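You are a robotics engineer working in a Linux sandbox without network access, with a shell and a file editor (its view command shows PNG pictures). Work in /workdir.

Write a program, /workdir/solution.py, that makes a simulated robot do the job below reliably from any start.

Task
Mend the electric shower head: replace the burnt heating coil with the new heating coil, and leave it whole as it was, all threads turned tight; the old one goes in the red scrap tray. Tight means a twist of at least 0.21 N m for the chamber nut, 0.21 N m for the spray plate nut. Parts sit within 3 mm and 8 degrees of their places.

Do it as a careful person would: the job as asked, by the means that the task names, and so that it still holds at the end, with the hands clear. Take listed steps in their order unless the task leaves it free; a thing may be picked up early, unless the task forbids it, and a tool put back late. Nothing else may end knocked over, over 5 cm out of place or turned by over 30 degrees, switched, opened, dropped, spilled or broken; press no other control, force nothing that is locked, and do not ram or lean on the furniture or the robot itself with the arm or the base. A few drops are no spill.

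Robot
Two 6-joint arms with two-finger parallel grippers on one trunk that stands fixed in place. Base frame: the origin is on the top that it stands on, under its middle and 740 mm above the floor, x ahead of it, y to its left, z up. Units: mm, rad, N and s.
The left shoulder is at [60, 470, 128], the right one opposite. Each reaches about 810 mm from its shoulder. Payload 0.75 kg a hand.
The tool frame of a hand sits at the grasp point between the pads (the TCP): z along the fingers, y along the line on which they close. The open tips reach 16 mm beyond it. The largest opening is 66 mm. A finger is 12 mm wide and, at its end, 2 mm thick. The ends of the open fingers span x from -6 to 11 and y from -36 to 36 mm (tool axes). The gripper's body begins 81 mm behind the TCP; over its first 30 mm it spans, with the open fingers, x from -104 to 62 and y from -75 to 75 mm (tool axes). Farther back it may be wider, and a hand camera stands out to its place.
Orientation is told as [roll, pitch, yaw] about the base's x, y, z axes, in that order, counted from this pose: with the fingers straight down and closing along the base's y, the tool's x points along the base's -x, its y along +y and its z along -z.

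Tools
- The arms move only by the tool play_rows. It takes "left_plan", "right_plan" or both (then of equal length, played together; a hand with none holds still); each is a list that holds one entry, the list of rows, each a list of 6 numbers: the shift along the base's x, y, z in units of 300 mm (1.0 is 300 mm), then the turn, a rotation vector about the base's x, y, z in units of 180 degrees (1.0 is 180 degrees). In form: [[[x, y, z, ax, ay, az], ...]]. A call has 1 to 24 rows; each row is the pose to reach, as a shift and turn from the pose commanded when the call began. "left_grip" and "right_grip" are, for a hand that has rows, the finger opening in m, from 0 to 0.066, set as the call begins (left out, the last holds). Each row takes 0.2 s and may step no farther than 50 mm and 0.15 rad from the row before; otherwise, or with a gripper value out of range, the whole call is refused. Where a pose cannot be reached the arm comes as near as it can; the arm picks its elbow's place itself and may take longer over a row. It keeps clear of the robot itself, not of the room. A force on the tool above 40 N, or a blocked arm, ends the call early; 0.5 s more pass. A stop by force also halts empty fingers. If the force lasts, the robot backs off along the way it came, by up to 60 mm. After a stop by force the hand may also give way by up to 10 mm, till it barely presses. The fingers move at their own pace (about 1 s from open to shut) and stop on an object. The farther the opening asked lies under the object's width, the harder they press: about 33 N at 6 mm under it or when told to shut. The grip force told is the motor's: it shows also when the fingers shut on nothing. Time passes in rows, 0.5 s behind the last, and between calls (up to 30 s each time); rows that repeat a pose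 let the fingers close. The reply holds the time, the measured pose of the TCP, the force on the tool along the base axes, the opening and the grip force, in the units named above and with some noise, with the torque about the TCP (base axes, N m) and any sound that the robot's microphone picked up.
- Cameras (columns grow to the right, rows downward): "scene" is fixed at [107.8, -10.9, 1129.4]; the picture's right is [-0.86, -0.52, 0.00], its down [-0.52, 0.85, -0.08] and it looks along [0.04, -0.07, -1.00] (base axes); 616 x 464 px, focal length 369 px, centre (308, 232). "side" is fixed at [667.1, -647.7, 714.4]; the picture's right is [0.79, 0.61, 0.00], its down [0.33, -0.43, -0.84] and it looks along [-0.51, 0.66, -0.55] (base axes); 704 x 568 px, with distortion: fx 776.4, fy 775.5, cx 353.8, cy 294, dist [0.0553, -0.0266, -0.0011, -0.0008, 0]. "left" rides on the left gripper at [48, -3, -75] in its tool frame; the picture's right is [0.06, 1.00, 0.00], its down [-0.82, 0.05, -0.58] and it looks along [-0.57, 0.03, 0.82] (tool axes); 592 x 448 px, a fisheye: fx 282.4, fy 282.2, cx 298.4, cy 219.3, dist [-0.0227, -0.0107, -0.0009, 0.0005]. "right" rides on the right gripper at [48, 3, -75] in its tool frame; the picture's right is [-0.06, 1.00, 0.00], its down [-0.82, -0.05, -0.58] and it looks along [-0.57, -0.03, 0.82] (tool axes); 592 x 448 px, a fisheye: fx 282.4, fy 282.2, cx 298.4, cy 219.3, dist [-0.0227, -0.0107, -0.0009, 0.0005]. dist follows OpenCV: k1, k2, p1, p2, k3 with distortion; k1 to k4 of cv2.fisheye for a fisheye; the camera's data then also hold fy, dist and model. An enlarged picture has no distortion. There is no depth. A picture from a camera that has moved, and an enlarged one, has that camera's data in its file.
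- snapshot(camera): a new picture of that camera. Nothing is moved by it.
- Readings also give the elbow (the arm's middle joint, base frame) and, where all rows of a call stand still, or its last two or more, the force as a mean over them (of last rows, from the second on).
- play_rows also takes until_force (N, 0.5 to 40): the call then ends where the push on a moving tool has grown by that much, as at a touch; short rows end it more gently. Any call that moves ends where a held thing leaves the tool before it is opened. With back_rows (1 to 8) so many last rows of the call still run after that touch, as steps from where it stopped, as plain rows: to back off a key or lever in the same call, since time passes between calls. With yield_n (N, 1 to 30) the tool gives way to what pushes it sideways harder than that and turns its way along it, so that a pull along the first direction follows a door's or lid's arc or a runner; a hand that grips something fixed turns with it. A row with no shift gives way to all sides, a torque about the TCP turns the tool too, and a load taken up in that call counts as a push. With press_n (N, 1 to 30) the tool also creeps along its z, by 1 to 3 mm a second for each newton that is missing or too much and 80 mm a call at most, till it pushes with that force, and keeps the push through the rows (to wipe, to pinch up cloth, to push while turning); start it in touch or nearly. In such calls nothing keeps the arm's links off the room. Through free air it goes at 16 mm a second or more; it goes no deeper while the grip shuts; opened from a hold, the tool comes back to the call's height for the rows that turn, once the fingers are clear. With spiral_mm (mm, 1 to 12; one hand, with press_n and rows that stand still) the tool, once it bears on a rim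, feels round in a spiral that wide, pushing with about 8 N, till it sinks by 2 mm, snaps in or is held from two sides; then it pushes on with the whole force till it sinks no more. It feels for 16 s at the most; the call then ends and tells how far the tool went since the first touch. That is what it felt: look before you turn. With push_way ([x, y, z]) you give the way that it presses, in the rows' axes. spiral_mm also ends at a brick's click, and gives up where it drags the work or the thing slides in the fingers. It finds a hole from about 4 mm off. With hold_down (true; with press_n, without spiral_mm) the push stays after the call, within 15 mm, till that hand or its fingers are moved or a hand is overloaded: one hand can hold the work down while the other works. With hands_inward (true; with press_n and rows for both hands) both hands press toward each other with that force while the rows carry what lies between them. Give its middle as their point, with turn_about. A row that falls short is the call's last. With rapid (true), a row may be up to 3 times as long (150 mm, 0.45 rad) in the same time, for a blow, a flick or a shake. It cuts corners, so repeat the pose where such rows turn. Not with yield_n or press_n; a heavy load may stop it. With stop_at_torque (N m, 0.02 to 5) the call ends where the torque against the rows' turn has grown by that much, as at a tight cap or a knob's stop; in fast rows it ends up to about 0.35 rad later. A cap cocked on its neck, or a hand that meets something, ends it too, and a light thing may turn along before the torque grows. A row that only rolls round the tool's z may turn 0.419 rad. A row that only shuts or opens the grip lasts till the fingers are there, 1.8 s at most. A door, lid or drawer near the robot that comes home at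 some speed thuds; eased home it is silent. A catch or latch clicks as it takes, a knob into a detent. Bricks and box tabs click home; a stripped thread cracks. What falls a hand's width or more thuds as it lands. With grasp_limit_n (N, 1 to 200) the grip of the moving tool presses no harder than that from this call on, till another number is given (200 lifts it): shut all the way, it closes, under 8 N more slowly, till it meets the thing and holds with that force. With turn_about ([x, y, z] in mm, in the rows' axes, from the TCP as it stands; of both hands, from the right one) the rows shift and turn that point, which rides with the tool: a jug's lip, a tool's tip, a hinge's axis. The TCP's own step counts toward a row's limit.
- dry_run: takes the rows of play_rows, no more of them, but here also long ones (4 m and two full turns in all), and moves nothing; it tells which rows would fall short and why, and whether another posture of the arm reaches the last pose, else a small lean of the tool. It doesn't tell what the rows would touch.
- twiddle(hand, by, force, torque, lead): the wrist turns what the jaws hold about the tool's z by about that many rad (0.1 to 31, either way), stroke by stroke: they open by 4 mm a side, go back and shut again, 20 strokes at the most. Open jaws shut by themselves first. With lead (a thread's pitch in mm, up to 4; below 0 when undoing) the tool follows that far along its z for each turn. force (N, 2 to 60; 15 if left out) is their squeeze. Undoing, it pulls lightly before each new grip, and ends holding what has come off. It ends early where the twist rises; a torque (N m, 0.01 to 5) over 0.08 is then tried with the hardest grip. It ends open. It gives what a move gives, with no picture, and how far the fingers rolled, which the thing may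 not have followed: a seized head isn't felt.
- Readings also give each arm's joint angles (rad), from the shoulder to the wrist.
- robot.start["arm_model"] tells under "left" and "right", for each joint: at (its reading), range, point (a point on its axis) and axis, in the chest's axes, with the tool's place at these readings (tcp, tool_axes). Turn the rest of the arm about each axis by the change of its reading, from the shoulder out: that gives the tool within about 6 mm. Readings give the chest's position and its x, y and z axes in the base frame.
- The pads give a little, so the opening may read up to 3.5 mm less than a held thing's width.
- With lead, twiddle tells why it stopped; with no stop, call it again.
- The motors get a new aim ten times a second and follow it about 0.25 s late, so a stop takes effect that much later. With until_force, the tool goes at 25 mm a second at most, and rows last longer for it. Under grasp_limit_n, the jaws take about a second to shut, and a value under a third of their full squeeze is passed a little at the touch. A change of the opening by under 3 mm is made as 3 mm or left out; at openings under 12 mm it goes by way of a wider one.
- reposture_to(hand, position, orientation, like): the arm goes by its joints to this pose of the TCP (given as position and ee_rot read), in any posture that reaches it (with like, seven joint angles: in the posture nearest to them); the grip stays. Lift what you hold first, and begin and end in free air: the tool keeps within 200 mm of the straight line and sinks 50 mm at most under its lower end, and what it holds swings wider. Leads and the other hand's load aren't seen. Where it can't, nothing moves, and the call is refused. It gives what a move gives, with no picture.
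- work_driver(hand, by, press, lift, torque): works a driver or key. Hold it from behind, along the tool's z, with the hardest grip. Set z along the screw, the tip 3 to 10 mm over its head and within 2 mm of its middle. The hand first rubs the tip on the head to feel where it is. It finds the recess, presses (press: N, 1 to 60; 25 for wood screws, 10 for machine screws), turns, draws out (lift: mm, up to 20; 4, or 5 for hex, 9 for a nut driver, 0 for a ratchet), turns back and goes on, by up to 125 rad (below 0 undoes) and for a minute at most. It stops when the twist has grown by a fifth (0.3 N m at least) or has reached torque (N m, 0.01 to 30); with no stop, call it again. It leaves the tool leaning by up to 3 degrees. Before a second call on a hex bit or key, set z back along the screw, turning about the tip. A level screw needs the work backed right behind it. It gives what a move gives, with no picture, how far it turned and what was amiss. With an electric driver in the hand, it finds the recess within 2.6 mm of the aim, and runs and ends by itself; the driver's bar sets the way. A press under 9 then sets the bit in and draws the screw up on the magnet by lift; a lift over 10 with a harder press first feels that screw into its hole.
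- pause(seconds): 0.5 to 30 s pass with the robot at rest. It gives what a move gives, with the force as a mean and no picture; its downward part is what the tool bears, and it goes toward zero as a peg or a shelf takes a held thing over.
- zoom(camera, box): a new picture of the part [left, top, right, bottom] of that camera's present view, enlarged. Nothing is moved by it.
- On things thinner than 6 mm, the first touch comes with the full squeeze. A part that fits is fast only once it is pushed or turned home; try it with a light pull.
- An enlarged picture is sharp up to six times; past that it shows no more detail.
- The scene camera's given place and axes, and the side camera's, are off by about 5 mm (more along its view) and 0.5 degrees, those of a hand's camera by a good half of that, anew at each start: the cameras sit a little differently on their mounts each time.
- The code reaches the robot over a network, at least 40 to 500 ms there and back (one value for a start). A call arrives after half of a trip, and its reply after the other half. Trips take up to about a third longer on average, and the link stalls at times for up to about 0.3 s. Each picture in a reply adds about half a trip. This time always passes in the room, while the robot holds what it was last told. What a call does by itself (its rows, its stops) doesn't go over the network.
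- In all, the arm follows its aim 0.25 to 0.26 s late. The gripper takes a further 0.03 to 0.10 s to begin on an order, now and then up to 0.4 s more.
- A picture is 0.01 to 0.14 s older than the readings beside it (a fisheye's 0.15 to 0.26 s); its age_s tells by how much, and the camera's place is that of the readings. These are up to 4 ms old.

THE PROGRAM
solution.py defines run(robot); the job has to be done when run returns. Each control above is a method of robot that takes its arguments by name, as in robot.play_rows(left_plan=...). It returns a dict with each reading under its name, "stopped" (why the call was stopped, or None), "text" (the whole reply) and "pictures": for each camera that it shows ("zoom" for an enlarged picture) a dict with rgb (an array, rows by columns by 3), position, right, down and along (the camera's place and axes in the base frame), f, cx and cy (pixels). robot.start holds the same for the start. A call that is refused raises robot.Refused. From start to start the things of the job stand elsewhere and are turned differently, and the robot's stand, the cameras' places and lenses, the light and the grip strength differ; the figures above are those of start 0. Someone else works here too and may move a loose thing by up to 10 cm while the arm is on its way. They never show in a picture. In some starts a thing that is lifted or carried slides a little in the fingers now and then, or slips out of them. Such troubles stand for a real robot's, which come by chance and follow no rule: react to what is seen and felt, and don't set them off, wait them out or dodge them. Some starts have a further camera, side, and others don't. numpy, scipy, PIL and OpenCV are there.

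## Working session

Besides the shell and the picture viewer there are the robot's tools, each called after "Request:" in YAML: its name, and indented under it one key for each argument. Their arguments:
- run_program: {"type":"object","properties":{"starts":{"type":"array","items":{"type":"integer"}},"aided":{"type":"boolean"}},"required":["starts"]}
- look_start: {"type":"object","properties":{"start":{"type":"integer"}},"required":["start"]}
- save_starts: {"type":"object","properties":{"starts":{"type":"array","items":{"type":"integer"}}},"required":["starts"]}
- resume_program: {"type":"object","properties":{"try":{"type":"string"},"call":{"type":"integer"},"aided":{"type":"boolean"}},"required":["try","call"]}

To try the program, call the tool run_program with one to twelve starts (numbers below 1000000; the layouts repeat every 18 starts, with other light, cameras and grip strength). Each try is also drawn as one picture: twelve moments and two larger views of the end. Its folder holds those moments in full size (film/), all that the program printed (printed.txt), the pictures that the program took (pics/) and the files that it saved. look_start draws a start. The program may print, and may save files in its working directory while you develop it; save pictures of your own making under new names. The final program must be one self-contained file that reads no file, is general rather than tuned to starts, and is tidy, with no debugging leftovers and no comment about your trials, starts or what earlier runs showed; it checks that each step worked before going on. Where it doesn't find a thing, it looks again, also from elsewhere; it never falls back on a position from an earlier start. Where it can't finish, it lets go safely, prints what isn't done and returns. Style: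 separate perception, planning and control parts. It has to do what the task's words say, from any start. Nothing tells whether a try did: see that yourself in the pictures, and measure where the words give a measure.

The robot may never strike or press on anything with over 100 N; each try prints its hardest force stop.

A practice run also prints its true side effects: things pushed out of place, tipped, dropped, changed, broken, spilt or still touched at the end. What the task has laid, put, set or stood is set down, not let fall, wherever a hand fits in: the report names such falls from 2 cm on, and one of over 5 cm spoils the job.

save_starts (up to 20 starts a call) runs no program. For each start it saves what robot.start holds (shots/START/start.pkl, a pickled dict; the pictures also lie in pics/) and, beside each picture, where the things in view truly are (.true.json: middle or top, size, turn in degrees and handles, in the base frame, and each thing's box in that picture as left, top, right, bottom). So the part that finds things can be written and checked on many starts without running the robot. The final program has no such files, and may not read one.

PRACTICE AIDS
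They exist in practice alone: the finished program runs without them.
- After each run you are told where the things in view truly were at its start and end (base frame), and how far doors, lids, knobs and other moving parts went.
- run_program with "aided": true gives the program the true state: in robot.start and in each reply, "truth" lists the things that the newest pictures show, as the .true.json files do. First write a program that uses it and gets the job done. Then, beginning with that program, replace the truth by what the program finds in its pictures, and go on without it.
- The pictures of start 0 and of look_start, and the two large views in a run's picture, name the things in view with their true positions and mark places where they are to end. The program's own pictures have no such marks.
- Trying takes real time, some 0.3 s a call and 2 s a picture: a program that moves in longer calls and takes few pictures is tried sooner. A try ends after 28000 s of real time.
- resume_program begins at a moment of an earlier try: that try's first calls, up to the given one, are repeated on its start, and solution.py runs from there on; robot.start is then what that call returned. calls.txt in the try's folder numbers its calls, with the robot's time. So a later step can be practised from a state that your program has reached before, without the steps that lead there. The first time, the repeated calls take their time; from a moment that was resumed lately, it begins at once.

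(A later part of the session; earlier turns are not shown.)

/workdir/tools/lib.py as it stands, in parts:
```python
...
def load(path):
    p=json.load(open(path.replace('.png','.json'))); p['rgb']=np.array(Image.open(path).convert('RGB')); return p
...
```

View /workdir/runs/018_start2/film.png

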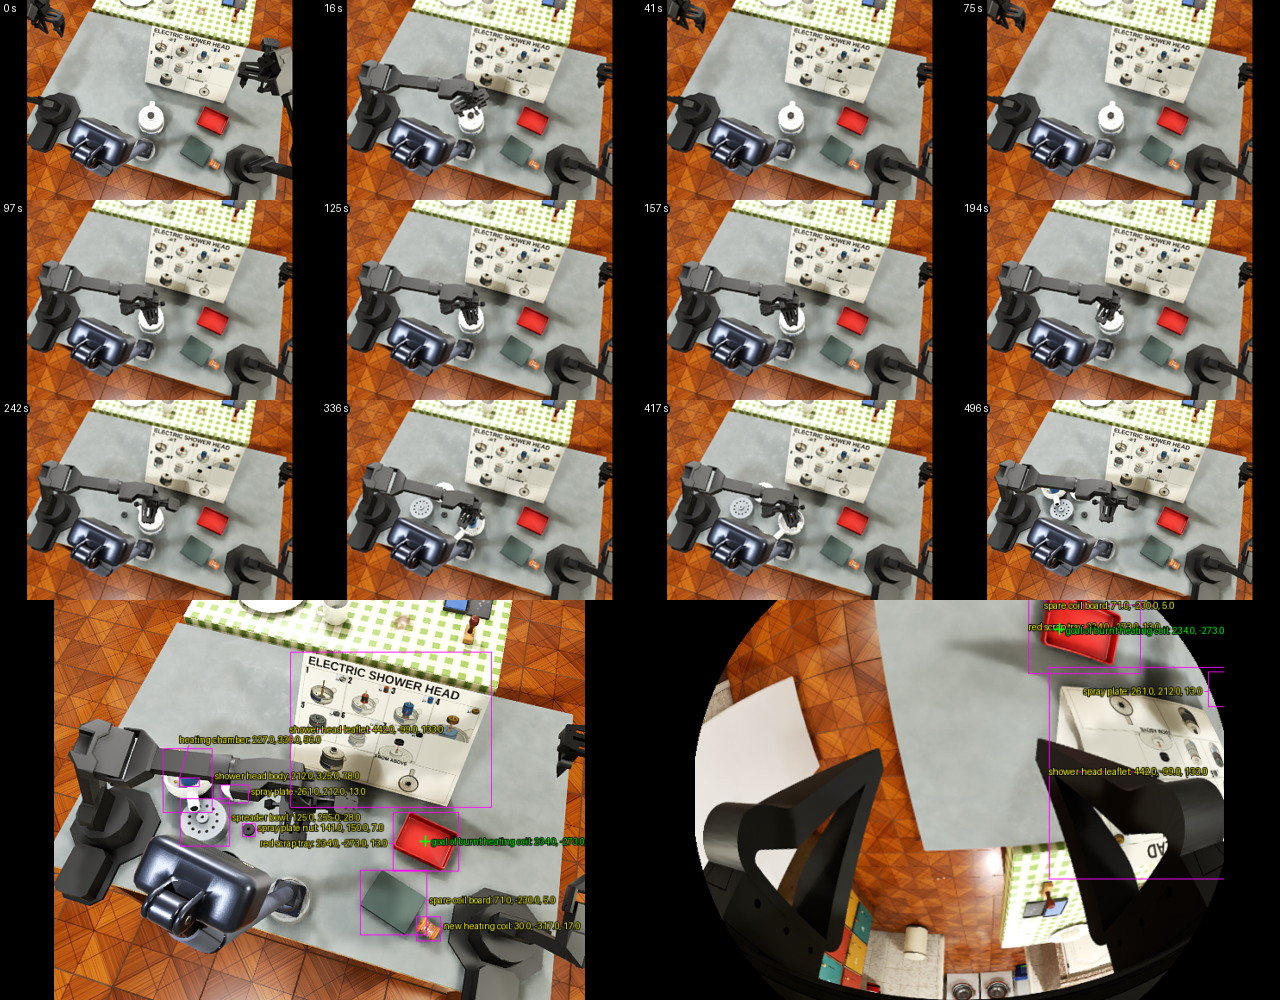

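```bash
cd /workdir; python3 - <<'E'
import pickle,numpy as np
np.set_printoptions(suppress=True, precision=1, linewidth=200)
for s in (2,3,0):
    print('==',s)
    D=pickle.load(open(f'runs/018_start{s}/log.pkl','rb'))
    last=None
    for n,name,kw,r in D['log']:
        T={t['name']:t for t in r.get('truth') or []}
        o=[(k[:12],T[k]['centre'],T[k]['yaw'],T[k]['tilt']) for k in ('shower head body','spray plate nut','chamber nut') if k in T]
        if o and o!=last: print(n,o); last=o
E
grep goto runs/018_start2/trace.txt | cut -c1-200|head; cat runs/018_start2/calls.txt | sed -n 60,80p; ls -la --time-style=full-iso runs/018_start2/pics | awk '{print $7,$9}' | grep png | sed -n '1p;$p'
```

```text
== 2
1 [('shower head ', [157.0, 13.0, 64.0], -75.0, 0), ('spray plate ', [135.0, 7.0, 123.0], -75.0, 0)]
72 [('shower head ', [158.0, 13.0, 64.0], -75.0, 0), ('spray plate ', [135.0, 7.0, 123.0], -75.0, 0)]
73 [('shower head ', [157.0, 13.0, 64.0], -75.0, 0), ('spray plate ', [135.0, 8.0, 123.0], -75.0, 0)]
74 [('shower head ', [157.0, 13.0, 64.0], -75.0, 0), ('spray plate ', [135.0, 7.0, 123.0], -75.0, 0)]
75 [('shower head ', [157.0, 13.0, 64.0], -75.0, 0), ('spray plate ', [135.0, 7.0, 124.0], -117.0, 0)]
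84 [('shower head ', [157.0, 13.0, 64.0], -75.0, 0), ('spray plate ', [135.0, 7.0, 125.0], -159.0, 0)]
91 [('shower head ', [157.0, 13.0, 64.0], -75.0, 0), ('spray plate ', [135.0, 8.0, 126.0], 161.0, 0)]
92 [('shower head ', [157.0, 14.0, 64.0], -75.0, 0), ('spray plate ', [135.0, 8.0, 126.0], 161.0, 0)]
93 [('shower head ', [157.0, 13.0, 64.0], -75.0, 0), ('spray plate ', [135.0, 8.0, 126.0], 161.0, 0)]
98 [('shower head ', [157.0, 13.0, 64.0], -75.0, 0), ('spray plate ', [135.0, 7.0, 126.0], 161.0, 0)]
101 [('shower head ', [153.0, 13.0, 65.0], -65.0, 1), ('spray plate ', [133.0, 5.0, 127.0], 118.0, 2)]
102 [('shower head ', [153.0, 13.0, 65.0], -65.0, 2), ('spray plate ', [133.0, 5.0, 128.0], 118.0, 2)]
103 [('shower head ', [153.0, 12.0, 64.0], -65.0, 0), ('spray plate ', [132.0, 2.0, 126.0], 118.0, 0)]
106 [('shower head ', [153.0, 12.0, 64.0], -65.0, 0), ('spray plate ', [133.0, 3.0, 127.0], 118.0, 0)]
109 [('shower head ', [156.0, 25.0, 66.0], -45.0, 2), ('spray plate ', [139.0, 7.0, 129.0], 77.0, 2)]
110 [('shower head ', [155.0, 26.0, 66.0], -45.0, 2), ('spray plate ', [139.0, 7.0, 129.0], 77.0, 2)]
111 [('shower head ', [155.0, 28.0, 64.0], -45.0, 0), ('spray plate ', [139.0, 11.0, 127.0], 79.0, 0)]
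115 [('shower head ', [155.0, 27.0, 65.0], -45.0, 1), ('spray plate ', [138.0, 11.0, 128.0], 79.0, 1)]
116 [('shower head ', [154.0, 27.0, 65.0], -45.0, 1), ('spray plate ', [138.0, 10.0, 128.0], 79.0, 1)]
117 [('shower head ', [155.0, 27.0, 64.0], -45.0, 0), ('spray plate ', [138.0, 11.0, 128.0], 79.0, 0)]
118 [('shower head ', [154.0, 28.0, 64.0], -44.0, 0), ('spray plate ', [138.0, 11.0, 128.0], 38.0, 0)]
119 [('shower head ', [154.0, 28.0, 64.0], -44.0, 0), ('spray plate ', [138.0, 11.0, 128.0], 39.0, 0)]
125 [('shower head ', [154.0, 27.0, 64.0], -44.0, 0), ('spray plate ', [138.0, 11.0, 128.0], 39.0, 0)]
127 [('shower head ', [154.0, 28.0, 64.0], -44.0, 0), ('spray plate ', [138.0, 11.0, 128.0], 39.0, 0)]
128 [('shower head ', [149.0, 27.0, 64.0], -38.0, 0), ('spray plate ', [135.0, 9.0, 129.0], -3.0, 0)]
129 [('shower head ', [149.0, 27.0, 64.0], -38.0, 0), ('spray plate ', [135.0, 10.0, 129.0], -3.0, 0)]
130 [('shower head ', [149.0, 27.0, 64.0], -38.0, 0), ('spray plate ', [134.0, 8.0, 129.0], 6.0, 0)]
135 [('shower head ', [149.0, 27.0, 64.0], -38.0, 0), ('spray plate ', [134.0, 9.0, 129.0], 6.0, 0)]
136 [('shower head ', [149.0, 27.0, 64.0], -38.0, 0), ('spray plate ', [134.0, 8.0, 129.0], 6.0, 0)]
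137 [('shower head ', [149.0, 27.0, 64.0], -38.0, 0), ('spray plate ', [134.0, 9.0, 129.0], 6.0, 0)]
138 [('shower head ', [149.0, 27.0, 64.0], -38.0, 0), ('spray plate ', [134.0, 9.0, 129.0], -36.0, 1)]
139 [('shower head ', [149.0, 27.0, 64.0], -38.0, 0), ('spray plate ', [134.0, 9.0, 131.0], -36.0, 1)]
140 [('shower head ', [149.0, 27.0, 64.0], -38.0, 0), ('spray plate ', [134.0, 8.0, 129.0], -33.0, 0)]
142 [('shower head ', [149.0, 27.0, 64.0], -38.0, 0), ('spray plate ', [135.0, 9.0, 129.0], -33.0, 0)]
145 [('shower head ', [149.0, 27.0, 64.0], -38.0, 0), ('spray plate ', [135.0, 9.0, 147.0], -33.0, 0)]
146 [('shower head ', [149.0, 27.0, 64.0], -38.0, 0), ('spray plate ', [135.0, 9.0, 165.0], -33.0, 0)]
148 [('shower head ', [149.0, 27.0, 64.0], -38.0, 0), ('spray plate ', [135.0, 9.0, 166.0], -33.0, 0)]
149 [('shower head ', [149.0, 27.0, 64.0], -38.0, 0), ('spray plate ', [135.0, 9.0, 163.0], -33.0, 1)]
150 [('shower head ', [149.0, 27.0, 64.0], -38.0, 0), ('spray plate ', [142.0, 151.0, 167.0], -26.0, 1)]
151 [('shower head ', [149.0, 27.0, 64.0], -38.0, 0), ('spray plate ', [142.0, 149.0, 17.0], -27.0, 1)]
152 [('shower head ', [149.0, 27.0, 64.0], -38.0, 0), ('spray plate ', [139.0, 152.0, 16.0], -27.0, 0)]
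153 [('shower head ', [149.0, 27.0, 64.0], -38.0, 0), ('spray plate ', [141.0, 150.0, 16.0], -26.0, 1)]
154 [('shower head ', [149.0, 27.0, 64.0], -38.0, 0), ('spray plate ', [141.0, 150.0, 7.0], -27.0, 0)]
212 [('shower head ', [149.0, 27.0, 64.0], -38.0, 0), ('spray plate ', [141.0, 150.0, 7.0], -27.0, 0), ('chamber nut', [135.0, 8.0, 78.0], -38.0, 0)]
226 [('shower head ', [149.0, 26.0, 64.0], -38.0, 0), ('spray plate ', [141.0, 150.0, 7.0], -27.0, 0), ('chamber nut', [135.0, 8.0, 78.0], -38.0, 0)]
229 [('shower head ', [111.0, 15.0, 64.0], 63.0, 1), ('spray plate ', [141.0, 150.0, 7.0], -27.0, 0), ('chamber nut', [132.0, 5.0, 79.0], -82.0, 1)]
230 [('shower head ', [112.0, 17.0, 64.0], 64.0, 0), ('spray plate ', [141.0, 150.0, 7.0], -27.0, 0), ('chamber nut', [133.0, 7.0, 79.0], -81.0, 0)]
231 [('shower head ', [112.0, 18.0, 64.0], 64.0, 0), ('spray plate ', [141.0, 150.0, 7.0], -27.0, 0), ('chamber nut', [133.0, 8.0, 78.0], -81.0, 0)]
236 [('shower head ', [112.0, 18.0, 64.0], 64.0, 0), ('spray plate ', [141.0, 150.0, 7.0], -27.0, 0), ('chamber nut', [133.0, 8.0, 79.0], -81.0, 0)]
237 [('shower head ', [114.0, 18.0, 64.0], 64.0, 0), ('spray plate ', [141.0, 150.0, 7.0], -27.0, 0), ('chamber nut', [135.0, 8.0, 79.0], -81.0, 0)]
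238 [('shower head ', [114.0, 18.0, 64.0], 64.0, 0), ('spray plate ', [141.0, 150.0, 7.0], -27.0, 0), ('chamber nut', [135.0, 8.0, 78.0], -81.0, 0)]
239 [('shower head ', [114.0, 18.0, 64.0], 64.0, 0), ('spray plate ', [141.0, 150.0, 7.0], -27.0, 0), ('chamber nut', [135.0, 8.0, 79.0], -123.0, 0)]
246 [('shower head ', [114.0, 18.0, 64.0], 64.0, 0), ('spray plate ', [141.0, 150.0, 7.0], -27.0, 0), ('chamber nut', [134.0, 8.0, 79.0], -123.0, 0)]
247 [('shower head ', [114.0, 18.0, 64.0], 64.0, 0), ('spray plate ', [141.0, 150.0, 7.0], -27.0, 0), ('chamber nut', [135.0, 8.0, 80.0], -164.0, 0)]
248 [('shower head ', [114.0, 21.0, 64.0], 62.0, 0), ('spray plate ', [141.0, 150.0, 7.0], -27.0, 0), ('chamber nut', [135.0, 10.0, 80.0], -163.0, 0)]
249 [('shower head ', [114.0, 21.0, 64.0], 63.0, 0), ('spray plate ', [141.0, 150.0, 7.0], -27.0, 0), ('chamber nut', [134.0, 11.0, 80.0], -163.0, 0)]
251 [('shower head ', [114.0, 21.0, 64.0], 63.0, 0), ('spray plate ', [141.0, 150.0, 7.0], -27.0, 0), ('chamber nut', [135.0, 10.0, 80.0], -163.0, 0)]
253 [('shower head ', [114.0, 21.0, 64.0], 63.0, 0), ('spray plate ', [141.0, 150.0, 7.0], -27.0, 0), ('chamber nut', [135.0, 10.0, 80.0], -164.0, 0)]
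254 [('shower head ', [114.0, 21.0, 64.0], 63.0, 0), ('spray plate ', [141.0, 150.0, 7.0], -27.0, 0), ('chamber nut', [135.0, 10.0, 81.0], 153.0, 0)]
255 [('shower head ', [114.0, 23.0, 64.0], 63.0, 0), ('spray plate ', [141.0, 150.0, 7.0], -27.0, 0), ('chamber nut', [135.0, 12.0, 81.0], 154.0, 0)]
261 [('shower head ', [114.0, 23.0, 64.0], 62.0, 0), ('spray plate ', [141.0, 150.0, 7.0], -27.0, 0), ('chamber nut', [135.0, 12.0, 81.0], 153.0, 0)]
264 [('shower head ', [111.0, 18.0, 64.0], 66.0, 0), ('spray plate ', [141.0, 150.0, 7.0], -27.0, 0), ('chamber nut', [132.0, 9.0, 82.0], 110.0, 0)]
265 [('shower head ', [113.0, 19.0, 64.0], 66.0, 0), ('spray plate ', [141.0, 150.0, 7.0], -27.0, 0), ('chamber nut', [134.0, 10.0, 82.0], 111.0, 0)]
266 [('shower head ', [113.0, 19.0, 64.0], 66.0, 0), ('spray plate ', [141.0, 150.0, 7.0], -27.0, 0), ('chamber nut', [134.0, 10.0, 81.0], 111.0, 0)]
267 [('shower head ', [115.0, 19.0, 64.0], 64.0, 0), ('spray plate ', [141.0, 150.0, 7.0], -27.0, 0), ('chamber nut', [136.0, 9.0, 81.0], 60.0, 0)]
273 [('shower head ', [115.0, 19.0, 64.0], 64.0, 0), ('spray plate ', [141.0, 150.0, 7.0], -27.0, 0), ('chamber nut', [136.0, 9.0, 82.0], 18.0, 0)]
280 [('shower head ', [116.0, 19.0, 64.0], 64.0, 0), ('spray plate ', [141.0, 150.0, 7.0], -27.0, 0), ('chamber nut', [136.0, 9.0, 82.0], 18.0, 0)]
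283 [('shower head ', [115.0, 18.0, 64.0], 64.0, 0), ('spray plate ', [141.0, 150.0, 7.0], -27.0, 0), ('chamber nut', [136.0, 8.0, 83.0], -28.0, 0)]
284 [('shower head ', [115.0, 20.0, 64.0], 64.0, 0), ('spray plate ', [141.0, 150.0, 7.0], -27.0, 0), ('chamber nut', [136.0, 10.0, 83.0], -28.0, 0)]
285 [('shower head ', [115.0, 20.0, 64.0], 64.0, 0), ('spray plate ', [141.0, 150.0, 7.0], -27.0, 0), ('chamber nut', [135.0, 10.0, 83.0], -28.0, 0)]
290 [('shower head ', [115.0, 21.0, 73.0], 64.0, 0), ('spray plate ', [141.0, 150.0, 7.0], -27.0, 0), ('chamber nut', [135.0, 11.0, 92.0], -28.0, 0)]
291 [('shower head ', [113.0, 19.0, 135.0], 65.0, 1), ('spray plate ', [141.0, 150.0, 7.0], -27.0, 0), ('chamber nut', [134.0, 10.0, 154.0], -27.0, 1)]
292 [('shower head ', [113.0, 19.0, 135.0], 65.0, 1), ('spray plate ', [141.0, 150.0, 7.0], -27.0, 0), ('chamber nut', [134.0, 9.0, 154.0], -27.0, 1)]
294 [('shower head ', [113.0, 18.0, 138.0], 65.0, 1), ('spray plate ', [141.0, 150.0, 7.0], -27.0, 0), ('chamber nut', [134.0, 9.0, 157.0], -27.0, 1)]
295 [('shower head ', [194.0, 110.0, 134.0], 81.0, 2), ('spray plate ', [141.0, 150.0, 7.0], -27.0, 0), ('chamber nut', [217.0, 107.0, 154.0], -11.0, 2)]
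296 [('shower head ', [194.0, 111.0, 64.0], 80.0, 0), ('spray plate ', [141.0, 150.0, 7.0], -27.0, 0), ('chamber nut', [216.0, 106.0, 83.0], -13.0, 0)]
317 [('shower head ', [195.0, 112.0, 70.0], 80.0, 0), ('spray plate ', [141.0, 150.0, 7.0], -27.0, 0), ('chamber nut', [218.0, 107.0, 88.0], -13.0, 0)]
318 [('shower head ', [191.0, 113.0, 180.0], 79.0, 1), ('spray plate ', [141.0, 150.0, 7.0], -27.0, 0), ('chamber nut', [214.0, 109.0, 198.0], -14.0, 1)]
321 [('shower head ', [191.0, 113.0, 180.0], 79.0, 1), ('spray plate ', [141.0, 150.0, 7.0], -27.0, 0), ('chamber nut', [214.0, 109.0, 199.0], -14.0, 1)]
322 [('shower head ', [218.0, 315.0, 181.0], 121.0, 1), ('spray plate ', [141.0, 150.0, 7.0], -27.0, 0), ('chamber nut', [238.0, 326.0, 200.0], 28.0, 1)]
323 [('shower head ', [219.0, 314.0, 79.0], 120.0, 19), ('spray plate ', [141.0, 150.0, 7.0], -27.0, 0), ('chamber nut', [244.0, 325.0, 92.0], 30.0, 19)]
324 [('shower head ', [218.0, 317.0, 79.0], 119.0, 18), ('spray plate ', [141.0, 150.0, 7.0], -27.0, 0), ('chamber nut', [242.0, 328.0, 92.0], 29.0, 18)]
325 [('shower head ', [216.0, 317.0, 79.0], 119.0, 17), ('spray plate ', [141.0, 150.0, 7.0], -27.0, 0), ('chamber nut', [240.0, 328.0, 92.0], 29.0, 17)]
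326 [('shower head ', [216.0, 316.0, 79.0], 119.0, 18), ('spray plate ', [141.0, 150.0, 7.0], -27.0, 0), ('chamber nut', [241.0, 327.0, 92.0], 29.0, 18)]
327 [('shower head ', [216.0, 317.0, 79.0], 119.0, 17), ('spray plate ', [141.0, 150.0, 7.0], -27.0, 0), ('chamber nut', [240.0, 328.0, 92.0], 29.0, 17)]
328 [('shower head ', [212.0, 325.0, 78.0], 123.0, 15), ('spray plate ', [141.0, 150.0, 7.0], -27.0, 0), ('chamber nut', [235.0, 339.0, 91.0], 31.0, 15)]
== 3
1 [('shower head ', [66.0, 145.0, 64.0], -103.0, 0), ('spray plate ', [44.0, 150.0, 123.0], -103.0, 0)]
71 [('shower head ', [65.0, 145.0, 64.0], -102.0, 0), ('spray plate ', [43.0, 150.0, 123.0], -102.0, 0)]
73 [('shower head ', [65.0, 145.0, 64.0], -103.0, 0), ('spray plate ', [43.0, 150.0, 123.0], -103.0, 0)]
74 [('shower head ', [65.0, 145.0, 64.0], -103.0, 0), ('spray plate ', [43.0, 150.0, 124.0], -142.0, 0)]
75 [('shower head ', [65.0, 145.0, 64.0], -103.0, 0), ('spray plate ', [43.0, 150.0, 124.0], -141.0, 0)]
81 [('shower head ', [65.0, 145.0, 64.0], -103.0, 0), ('spray plate ', [42.0, 149.0, 124.0], -142.0, 0)]
82 [('shower head ', [65.0, 145.0, 65.0], -103.0, 1), ('spray plate ', [42.0, 149.0, 124.0], -142.0, 1)]
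83 [('shower head ', [65.0, 145.0, 64.0], -103.0, 0), ('spray plate ', [43.0, 150.0, 124.0], -142.0, 0)]
84 [('shower head ', [63.0, 145.0, 64.0], -97.0, 0), ('spray plate ', [40.0, 148.0, 125.0], 179.0, 0)]
85 [('shower head ', [63.0, 145.0, 64.0], -97.0, 1), ('spray plate ', [40.0, 148.0, 125.0], 179.0, 1)]
86 [('shower head ', [63.0, 144.0, 64.0], -97.0, 0), ('spray plate ', [40.0, 147.0, 125.0], 179.0, 0)]
89 [('shower head ', [63.0, 145.0, 64.0], -97.0, 0), ('spray plate ', [41.0, 148.0, 125.0], 179.0, 0)]
90 [('shower head ', [63.0, 144.0, 64.0], -97.0, 0), ('spray plate ', [41.0, 148.0, 125.0], 179.0, 0)]
91 [('shower head ', [63.0, 144.0, 64.0], -98.0, 0), ('spray plate ', [40.0, 147.0, 125.0], 179.0, 0)]
92 [('shower head ', [63.0, 145.0, 64.0], -97.0, 0), ('spray plate ', [40.0, 148.0, 126.0], 141.0, 0)]
93 [('shower head ', [63.0, 145.0, 64.0], -97.0, 0), ('spray plate ', [40.0, 148.0, 126.0], 142.0, 0)]
99 [('shower head ', [63.0, 145.0, 64.0], -97.0, 0), ('spray plate ', [41.0, 148.0, 126.0], 142.0, 1)]
100 [('shower head ', [63.0, 145.0, 64.0], -97.0, 1), ('spray plate ', [41.0, 148.0, 126.0], 142.0, 1)]
101 [('shower head ', [63.0, 145.0, 64.0], -97.0, 0), ('spray plate ', [40.0, 148.0, 126.0], 142.0, 0)]
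102 [('shower head ', [63.0, 145.0, 64.0], -97.0, 0), ('spray plate ', [40.0, 148.0, 127.0], 104.0, 0)]
103 [('shower head ', [63.0, 145.0, 64.0], -97.0, 0), ('spray plate ', [40.0, 148.0, 127.0], 105.0, 0)]
109 [('shower head ', [63.0, 145.0, 64.0], -97.0, 1), ('spray plate ', [41.0, 148.0, 127.0], 105.0, 1)]
111 [('shower head ', [63.0, 145.0, 64.0], -98.0, 0), ('spray plate ', [40.0, 148.0, 127.0], 105.0, 0)]
112 [('shower head ', [63.0, 145.0, 64.0], -98.0, 0), ('spray plate ', [40.0, 148.0, 127.0], 67.0, 0)]
113 [('shower head ', [63.0, 145.0, 64.0], -98.0, 0), ('spray plate ', [40.0, 148.0, 128.0], 68.0, 0)]
114 [('shower head ', [63.0, 145.0, 64.0], -98.0, 0), ('spray plate ', [40.0, 148.0, 127.0], 68.0, 0)]
117 [('shower head ', [64.0, 146.0, 64.0], -97.0, 1), ('spray plate ', [42.0, 149.0, 128.0], 68.0, 1)]
118 [('shower head ', [64.0, 146.0, 64.0], -97.0, 1), ('spray plate ', [41.0, 149.0, 128.0], 68.0, 1)]
119 [('shower head ', [63.0, 146.0, 64.0], -97.0, 1), ('spray plate ', [41.0, 149.0, 128.0], 68.0, 1)]
120 [('shower head ', [67.0, 151.0, 64.0], -90.0, 0), ('spray plate ', [44.0, 151.0, 128.0], 31.0, 0)]
130 [('shower head ', [67.0, 151.0, 64.0], -90.0, 0), ('spray plate ', [44.0, 151.0, 128.0], 32.0, 0)]
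131 [('shower head ', [67.0, 151.0, 64.0], -90.0, 0), ('spray plate ', [44.0, 151.0, 129.0], -6.0, 1)]
133 [('shower head ', [67.0, 151.0, 64.0], -90.0, 0), ('spray plate ', [44.0, 151.0, 129.0], -6.0, 0)]
137 [('shower head ', [67.0, 151.0, 64.0], -90.0, 0), ('spray plate ', [44.0, 151.0, 129.0], -4.0, 0)]
140 [('shower head ', [67.0, 151.0, 64.0], -90.0, 0), ('spray plate ', [44.0, 151.0, 129.0], -43.0, 1)]
141 [('shower head ', [67.0, 151.0, 64.0], -90.0, 0), ('spray plate ', [44.0, 151.0, 129.0], -43.0, 0)]
144 [('shower head ', [67.0, 151.0, 64.0], -90.0, 0), ('spray plate ', [44.0, 151.0, 129.0], -45.0, 0)]
147 [('shower head ', [67.0, 151.0, 64.0], -90.0, 0), ('spray plate ', [45.0, 152.0, 142.0], -45.0, 0)]
148 [('shower head ', [67.0, 151.0, 64.0], -90.0, 0), ('spray plate ', [44.0, 150.0, 162.0], -45.0, 0)]
151 [('shower head ', [67.0, 151.0, 64.0], -90.0, 0), ('spray plate ', [44.0, 150.0, 164.0], -45.0, 0)]
152 [('shower head ', [67.0, 151.0, 64.0], -90.0, 0), ('spray plate ', [167.0, 168.0, 165.0], -24.0, 1)]
153 [('shower head ', [67.0, 151.0, 64.0], -91.0, 0), ('spray plate ', [174.0, 169.0, 19.0], -23.0, 0)]
154 [('shower head ', [67.0, 151.0, 64.0], -91.0, 0), ('spray plate ', [174.0, 169.0, 18.0], -23.0, 0)]
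155 [('shower head ', [67.0, 151.0, 64.0], -90.0, 0), ('spray plate ', [174.0, 171.0, 17.0], -23.0, 1)]
156 [('shower head ', [69.0, 152.0, 65.0], -96.0, 2), ('spray plate ', [177.0, 166.0, 10.0], -23.0, 1)]
157 [('shower head ', [42.0, 154.0, 64.0], -101.0, 0), ('spray plate ', [179.0, 165.0, 7.0], -25.0, 0)]
172 [('shower head ', [41.0, 154.0, 65.0], -101.0, 1), ('spray plate ', [179.0, 165.0, 7.0], -25.0, 0)]
173 [('shower head ', [41.0, 154.0, 65.0], -100.0, 1), ('spray plate ', [179.0, 165.0, 7.0], -25.0, 0)]
175 [('shower head ', [41.0, 154.0, 64.0], -100.0, 0), ('spray plate ', [179.0, 165.0, 7.0], -25.0, 0)]
216 [('shower head ', [41.0, 154.0, 64.0], -100.0, 0), ('spray plate ', [179.0, 165.0, 7.0], -25.0, 0), ('chamber nut', [19.0, 158.0, 78.0], -100.0, 0)]
233 [('shower head ', [27.0, 139.0, 64.0], -157.0, 0), ('spray plate ', [179.0, 165.0, 7.0], -25.0, 0), ('chamber nut', [18.0, 160.0, 78.0], -157.0, 0)]
234 [('shower head ', [28.0, 139.0, 64.0], -155.0, 0), ('spray plate ', [179.0, 165.0, 7.0], -25.0, 0), ('chamber nut', [18.0, 160.0, 78.0], -155.0, 0)]
240 [('shower head ', [28.0, 139.0, 64.0], -156.0, 0), ('spray plate ', [179.0, 165.0, 7.0], -25.0, 0), ('chamber nut', [18.0, 160.0, 78.0], -155.0, 0)]
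243 [('shower head ', [14.0, 167.0, 66.0], 74.0, 5), ('spray plate ', [179.0, 165.0, 7.0], -25.0, 0), ('chamber nut', [36.0, 162.0, 81.0], 75.0, 5)]
245 [('shower head ', [15.0, 162.0, 64.0], 75.0, 0), ('spray plate ', [179.0, 165.0, 7.0], -25.0, 0), ('chamber nut', [38.0, 156.0, 78.0], 76.0, 0)]
246 [('shower head ', [-4.0, 127.0, 73.0], 26.0, 22), ('spray plate ', [179.0, 165.0, 7.0], -25.0, 0), ('chamber nut', [0.0, 105.0, 88.0], 27.0, 22)]
247 [('shower head ', [1.0, 125.0, 73.0], 30.0, 17), ('spray plate ', [179.0, 165.0, 7.0], -25.0, 0), ('chamber nut', [8.0, 103.0, 87.0], 31.0, 17)]
248 [('shower head ', [19.0, 133.0, 64.0], 29.0, 0), ('spray plate ', [179.0, 165.0, 7.0], -25.0, 0), ('chamber nut', [30.0, 113.0, 78.0], 30.0, 0)]
255 [('shower head ', [24.0, 127.0, 64.0], 20.0, 0), ('spray plate ', [179.0, 165.0, 7.0], -25.0, 0), ('chamber nut', [31.0, 105.0, 78.0], 21.0, 0)]
300 [('shower head ', [24.0, 127.0, 64.0], 20.0, 0), ('spray plate ', [179.0, 165.0, 7.0], -25.0, 0)]
303 [('shower head ', [24.0, 127.0, 64.0], 20.0, 0), ('spray plate ', [179.0, 165.0, 7.0], -25.0, 0), ('chamber nut', [31.0, 105.0, 78.0], 21.0, 0)]
311 [('shower head ', [24.0, 132.0, 69.0], 19.0, 2), ('spray plate ', [179.0, 165.0, 7.0], -25.0, 0), ('chamber nut', [32.0, 110.0, 83.0], 19.0, 2)]
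312 [('shower head ', [23.0, 129.0, 171.0], 18.0, 3), ('spray plate ', [179.0, 165.0, 7.0], -25.0, 0), ('chamber nut', [30.0, 108.0, 185.0], 19.0, 3)]
315 [('shower head ', [23.0, 130.0, 173.0], 18.0, 3), ('spray plate ', [179.0, 165.0, 7.0], -25.0, 0), ('chamber nut', [30.0, 109.0, 188.0], 19.0, 3)]
316 [('shower head ', [241.0, 321.0, 176.0], 79.0, 5), ('spray plate ', [179.0, 165.0, 7.0], -25.0, 0), ('chamber nut', [263.0, 318.0, 192.0], 80.0, 5)]
317 [('shower head ', [235.0, 337.0, 66.0], 71.0, 2), ('spray plate ', [179.0, 165.0, 7.0], -25.0, 0), ('chamber nut', [257.0, 329.0, 79.0], 71.0, 2)]
318 [('shower head ', [234.0, 338.0, 64.0], 71.0, 0), ('spray plate ', [179.0, 165.0, 7.0], -25.0, 0), ('chamber nut', [256.0, 331.0, 78.0], 71.0, 0)]
319 [('shower head ', [234.0, 339.0, 64.0], 70.0, 0), ('spray plate ', [179.0, 165.0, 7.0], -25.0, 0), ('chamber nut', [256.0, 331.0, 78.0], 71.0, 0)]
== 0
1 [('shower head ', [205.0, 53.0, 64.0], 88.0, 0), ('spray plate ', [228.0, 52.0, 123.0], 88.0, 0)]
74 [('shower head ', [205.0, 53.0, 64.0], 88.0, 0), ('spray plate ', [228.0, 52.0, 124.0], 49.0, 0)]
75 [('shower head ', [205.0, 52.0, 64.0], 88.0, 0), ('spray plate ', [228.0, 52.0, 124.0], 49.0, 0)]
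81 [('shower head ', [205.0, 52.0, 64.0], 88.0, 0), ('spray plate ', [228.0, 52.0, 125.0], 10.0, 0)]
82 [('shower head ', [205.0, 53.0, 64.0], 88.0, 0), ('spray plate ', [228.0, 52.0, 125.0], 11.0, 0)]
88 [('shower head ', [205.0, 52.0, 64.0], 89.0, 0), ('spray plate ', [228.0, 52.0, 126.0], -28.0, 0)]
89 [('shower head ', [205.0, 52.0, 64.0], 89.0, 0), ('spray plate ', [228.0, 52.0, 126.0], -27.0, 0)]
96 [('shower head ', [205.0, 52.0, 64.0], 89.0, 0), ('spray plate ', [228.0, 52.0, 127.0], -65.0, 0)]
106 [('shower head ', [205.0, 52.0, 64.0], 89.0, 0), ('spray plate ', [228.0, 52.0, 127.0], -105.0, 0)]
107 [('shower head ', [205.0, 52.0, 64.0], 89.0, 0), ('spray plate ', [228.0, 52.0, 127.0], -104.0, 0)]
114 [('shower head ', [205.0, 52.0, 64.0], 89.0, 0), ('spray plate ', [228.0, 52.0, 128.0], -144.0, 0)]
115 [('shower head ', [205.0, 52.0, 64.0], 90.0, 0), ('spray plate ', [228.0, 52.0, 128.0], -143.0, 0)]
116 [('shower head ', [205.0, 53.0, 64.0], 90.0, 0), ('spray plate ', [228.0, 52.0, 128.0], -143.0, 0)]
118 [('shower head ', [205.0, 52.0, 64.0], 90.0, 0), ('spray plate ', [228.0, 52.0, 128.0], -143.0, 0)]
120 [('shower head ', [205.0, 53.0, 64.0], 90.0, 0), ('spray plate ', [228.0, 52.0, 128.0], -143.0, 0)]
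121 [('shower head ', [205.0, 52.0, 64.0], 90.0, 0), ('spray plate ', [228.0, 53.0, 129.0], 177.0, 1)]
122 [('shower head ', [205.0, 52.0, 64.0], 90.0, 0), ('spray plate ', [228.0, 53.0, 129.0], 178.0, 1)]
123 [('shower head ', [205.0, 52.0, 64.0], 90.0, 0), ('spray plate ', [228.0, 53.0, 129.0], 177.0, 0)]
125 [('shower head ', [205.0, 52.0, 64.0], 90.0, 0), ('spray plate ', [228.0, 52.0, 129.0], 177.0, 0)]
128 [('shower head ', [205.0, 52.0, 64.0], 90.0, 0), ('spray plate ', [228.0, 53.0, 129.0], 137.0, 0)]
129 [('shower head ', [205.0, 52.0, 64.0], 90.0, 0), ('spray plate ', [228.0, 53.0, 130.0], 138.0, 0)]
130 [('shower head ', [205.0, 52.0, 64.0], 90.0, 0), ('spray plate ', [228.0, 53.0, 129.0], 137.0, 0)]
132 [('shower head ', [205.0, 52.0, 64.0], 90.0, 0), ('spray plate ', [228.0, 52.0, 129.0], 139.0, 0)]
135 [('shower head ', [205.0, 52.0, 64.0], 90.0, 0), ('spray plate ', [228.0, 52.0, 143.0], 139.0, 0)]
136 [('shower head ', [205.0, 52.0, 64.0], 90.0, 0), ('spray plate ', [231.0, 53.0, 162.0], 139.0, 1)]
137 [('shower head ', [205.0, 52.0, 64.0], 90.0, 0), ('spray plate ', [231.0, 53.0, 163.0], 139.0, 1)]
139 [('shower head ', [205.0, 52.0, 64.0], 90.0, 0), ('spray plate ', [232.0, 52.0, 165.0], 139.0, 1)]
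140 [('shower head ', [205.0, 52.0, 64.0], 90.0, 0), ('spray plate ', [201.0, 371.0, 168.0], 172.0, 1)]
141 [('shower head ', [205.0, 52.0, 64.0], 90.0, 0), ('spray plate ', [202.0, 371.0, 15.0], 172.0, 0)]
143 [('shower head ', [205.0, 52.0, 64.0], 90.0, 0), ('spray plate ', [201.0, 370.0, 14.0], 173.0, 1)]
144 [('shower head ', [205.0, 52.0, 64.0], 90.0, 0), ('spray plate ', [203.0, 371.0, 7.0], 172.0, 0)]
197 [('shower head ', [205.0, 52.0, 64.0], 90.0, 0), ('spray plate ', [202.0, 369.0, 10.0], 166.0, 34)]
198 [('shower head ', [205.0, 52.0, 64.0], 90.0, 0), ('spray plate ', [194.0, 362.0, 7.0], 168.0, 0)]
207 [('shower head ', [205.0, 52.0, 64.0], 90.0, 0), ('spray plate ', [194.0, 362.0, 7.0], 168.0, 0), ('chamber nut', [228.0, 52.0, 78.0], 90.0, 0)]
220 [('shower head ', [205.0, 52.0, 64.0], 90.0, 0), ('spray plate ', [194.0, 362.0, 7.0], 168.0, 0), ('chamber nut', [228.0, 53.0, 79.0], 50.0, 0)]
221 [('shower head ', [205.0, 54.0, 64.0], 91.0, 0), ('spray plate ', [194.0, 362.0, 7.0], 168.0, 0), ('chamber nut', [228.0, 54.0, 79.0], 51.0, 0)]
222 [('shower head ', [205.0, 53.0, 64.0], 91.0, 0), ('spray plate ', [194.0, 362.0, 7.0], 168.0, 0), ('chamber nut', [228.0, 54.0, 79.0], 51.0, 0)]
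225 [('shower head ', [205.0, 54.0, 64.0], 91.0, 0), ('spray plate ', [194.0, 362.0, 7.0], 168.0, 0), ('chamber nut', [228.0, 54.0, 79.0], 51.0, 0)]
228 [('shower head ', [206.0, 54.0, 64.0], 91.0, 0), ('spray plate ', [194.0, 362.0, 7.0], 168.0, 0), ('chamber nut', [229.0, 54.0, 79.0], 13.0, 0)]
229 [('shower head ', [206.0, 54.0, 64.0], 91.0, 0), ('spray plate ', [194.0, 362.0, 7.0], 168.0, 0), ('chamber nut', [229.0, 54.0, 79.0], 14.0, 0)]
235 [('shower head ', [206.0, 54.0, 64.0], 91.0, 0), ('spray plate ', [194.0, 362.0, 7.0], 168.0, 0), ('chamber nut', [229.0, 54.0, 80.0], 13.0, 0)]
237 [('shower head ', [206.0, 54.0, 64.0], 91.0, 0), ('spray plate ', [194.0, 362.0, 7.0], 168.0, 0), ('chamber nut', [229.0, 54.0, 79.0], 14.0, 0)]
238 [('shower head ', [206.0, 54.0, 64.0], 91.0, 0), ('spray plate ', [194.0, 362.0, 7.0], 168.0, 0), ('chamber nut', [229.0, 54.0, 80.0], -26.0, 0)]
243 [('shower head ', [206.0, 54.0, 64.0], 91.0, 0), ('spray plate ', [194.0, 362.0, 7.0], 168.0, 0), ('chamber nut', [229.0, 54.0, 80.0], -25.0, 0)]
244 [('shower head ', [206.0, 54.0, 64.0], 91.0, 0), ('spray plate ', [194.0, 362.0, 7.0], 168.0, 0), ('chamber nut', [229.0, 54.0, 80.0], -26.0, 0)]
246 [('shower head ', [206.0, 54.0, 64.0], 91.0, 0), ('spray plate ', [194.0, 362.0, 7.0], 168.0, 0), ('chamber nut', [229.0, 54.0, 81.0], -64.0, 0)]
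247 [('shower head ', [206.0, 54.0, 64.0], 91.0, 0), ('spray plate ', [194.0, 362.0, 7.0], 168.0, 0), ('chamber nut', [229.0, 54.0, 81.0], -63.0, 0)]
252 [('shower head ', [205.0, 53.0, 64.0], 91.0, 1), ('spray plate ', [194.0, 362.0, 7.0], 168.0, 0), ('chamber nut', [228.0, 53.0, 82.0], -63.0, 1)]
254 [('shower head ', [205.0, 53.0, 64.0], 91.0, 0), ('spray plate ', [194.0, 362.0, 7.0], 168.0, 0), ('chamber nut', [228.0, 53.0, 81.0], -63.0, 0)]
255 [('shower head ', [205.0, 53.0, 64.0], 91.0, 0), ('spray plate ', [194.0, 362.0, 7.0], 168.0, 0), ('chamber nut', [228.0, 53.0, 82.0], -102.0, 0)]
257 [('shower head ', [206.0, 53.0, 64.0], 91.0, 0), ('spray plate ', [194.0, 362.0, 7.0], 168.0, 0), ('chamber nut', [229.0, 53.0, 82.0], -102.0, 0)]
263 [('shower head ', [206.0, 53.0, 64.0], 91.0, 0), ('spray plate ', [194.0, 362.0, 7.0], 168.0, 0), ('chamber nut', [229.0, 53.0, 83.0], -142.0, 0)]
273 [('shower head ', [204.0, 45.0, 64.0], 99.0, 1), ('spray plate ', [194.0, 362.0, 7.0], 168.0, 0), ('chamber nut', [226.0, 50.0, 84.0], 170.0, 1)]
274 [('shower head ', [206.0, 45.0, 64.0], 103.0, 0), ('spray plate ', [194.0, 362.0, 7.0], 168.0, 0), ('chamber nut', [228.0, 51.0, 84.0], 170.0, 1)]
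275 [('shower head ', [206.0, 45.0, 64.0], 103.0, 0), ('spray plate ', [194.0, 362.0, 7.0], 168.0, 0), ('chamber nut', [229.0, 51.0, 83.0], 170.0, 0)]
280 [('shower head ', [206.0, 45.0, 64.0], 103.0, 0), ('spray plate ', [194.0, 362.0, 7.0], 168.0, 0), ('chamber nut', [230.0, 51.0, 100.0], 170.0, 1)]
281 [('shower head ', [206.0, 45.0, 64.0], 103.0, 0), ('spray plate ', [194.0, 362.0, 7.0], 168.0, 0), ('chamber nut', [231.0, 51.0, 157.0], 170.0, 1)]
284 [('shower head ', [206.0, 45.0, 64.0], 103.0, 0), ('spray plate ', [194.0, 362.0, 7.0], 168.0, 0), ('chamber nut', [231.0, 51.0, 154.0], 170.0, 1)]
285 [('shower head ', [206.0, 45.0, 64.0], 103.0, 0), ('spray plate ', [194.0, 362.0, 7.0], 168.0, 0), ('chamber nut', [249.0, 151.0, 158.0], 179.0, 1)]
286 [('shower head ', [206.0, 45.0, 64.0], 103.0, 0), ('spray plate ', [194.0, 362.0, 7.0], 168.0, 0), ('chamber nut', [251.0, 153.0, 12.0], 179.0, 1)]
287 [('shower head ', [206.0, 45.0, 64.0], 103.0, 0), ('spray plate ', [194.0, 362.0, 7.0], 168.0, 0), ('chamber nut', [250.0, 152.0, 11.0], 180.0, 1)]
288 [('shower head ', [206.0, 45.0, 64.0], 103.0, 0), ('spray plate ', [194.0, 362.0, 7.0], 168.0, 0), ('chamber nut', [251.0, 150.0, 15.0], 179.0, 1)]
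289 [('shower head ', [206.0, 45.0, 64.0], 103.0, 0), ('spray plate ', [194.0, 362.0, 7.0], 168.0, 0), ('chamber nut', [250.0, 152.0, 6.0], 180.0, 0)]
290 [('shower head ', [204.0, 40.0, 64.0], 107.0, 0), ('spray plate ', [194.0, 362.0, 7.0], 168.0, 0), ('chamber nut', [250.0, 152.0, 6.0], 180.0, 0)]
[65 88s] goto [135.01   6.78 165.  ] first [-0.51  1.3  -0.53] then [-0.    0.81 -0.95] tilt 0.40 False 1 slack [ -5.  -1.   7.  -6. -13.  -9.  -3.  23.  32.   4.  -0.   3.]
[71 96s] goto [135.01   6.78 135.5 ] first [-1.23 -0.53 -3.67] then [0.15 0.28 1.08] tilt 0.05 False 5 slack [-5.  3. -0. -4. -8. -7.  0. 35. 26.  2.  5.  1.]
[161 240s] goto [135.01   6.78 170.  ] first [ 2.4  -1.62 -2.47] then [ 2.4  -1.62 -2.47] tilt 0.45 False 0 slack [-8.  1.  3. -1. -9. -6. -3. 21. 21.  4.  4. -2.]
[164 243s] goto [134.   9. 160.] first [ 1.07 -0.31 -5.27] then [-0.1  -0.6  -2.54] tilt 0.26 False 1 slack [-9.  1.  4. -1. -9. -7. -3. 31. 21.  4.  1. -2.]
[169 250s] goto [134.    9.  123.5] first [-1.31 -1.02 -1.58] then [-1.57  2.68 -1.67] tilt 0.37 False 4 slack [ -9.   0.   9.  -2. -11.  -7.   2.  31.  25.   3.  -2.  -1.]
[189 276s] goto [135.01   6.78 170.  ] first [-3.92  1.75 -2.98] then [-3.92  1.75 -2.98] tilt 0.30 False 0 slack [ -5.  -3.   4.  -2. -13.  -7.   1.  26.  27.   3.  -1.   0.]
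[192 278s] goto [134.   9. 160.] first [-1.35  2.08 -4.28] then [-0.35  1.49 -2.49] tilt 0.46 False 1 slack [ -5.  -3.  10.  -2. -13.  -7.   2.  26.  32.   3.  -5.   0.]
[197 286s] goto [134.    9.  107.5] first [0.59 1.13 0.74] then [0.21 1.04 0.7 ] tilt 0.18 False 4 slack [ -7.  -2.   8.  -3. -11.  -7.   2.  29.  32.   2.   3.  -0.]
[219 320s] goto [135.   8. 165.] first [ 0.58  0.19 -6.28] then [ 0.71 -1.22  0.79] tilt 0.34 False 1 slack [-5. -6.  4. -4. -6. -7.  0. 21. 26.  2.  4.  2.]
[225 329s] goto [135.   8.  91.] first [-1.39  0.19 -4.22] then [-0.54 -1.6  -1.6 ] tilt 0.08 False 5 slack [-5.  1.  8. -3. -9. -6.  0. 31. 23.  1.  4.  1.]
60 72.6 s play_rows
61 75.5 s play_rows
62 80.5 s play_rows
63 85.9 s play_rows
64 87.1 s play_rows
65 88.3 s play_rows
66 90.0 s play_rows
67 91.2 s play_rows
68 92.4 s play_rows
69 93.6 s play_rows
70 94.8 s play_rows
71 96.0 s play_rows
72 97.4 s play_rows
73 98.5 s play_rows
74 99.9 s play_rows
75 103.4 s play_rows
76 104.8 s play_rows
77 105.8 s play_rows
78 109.2 s play_rows
79 110.4 s play_rows
80 111.6 s play_rows
00:00:00.000000000 000_left.png
00:00:00.000000000 380_left.png
```

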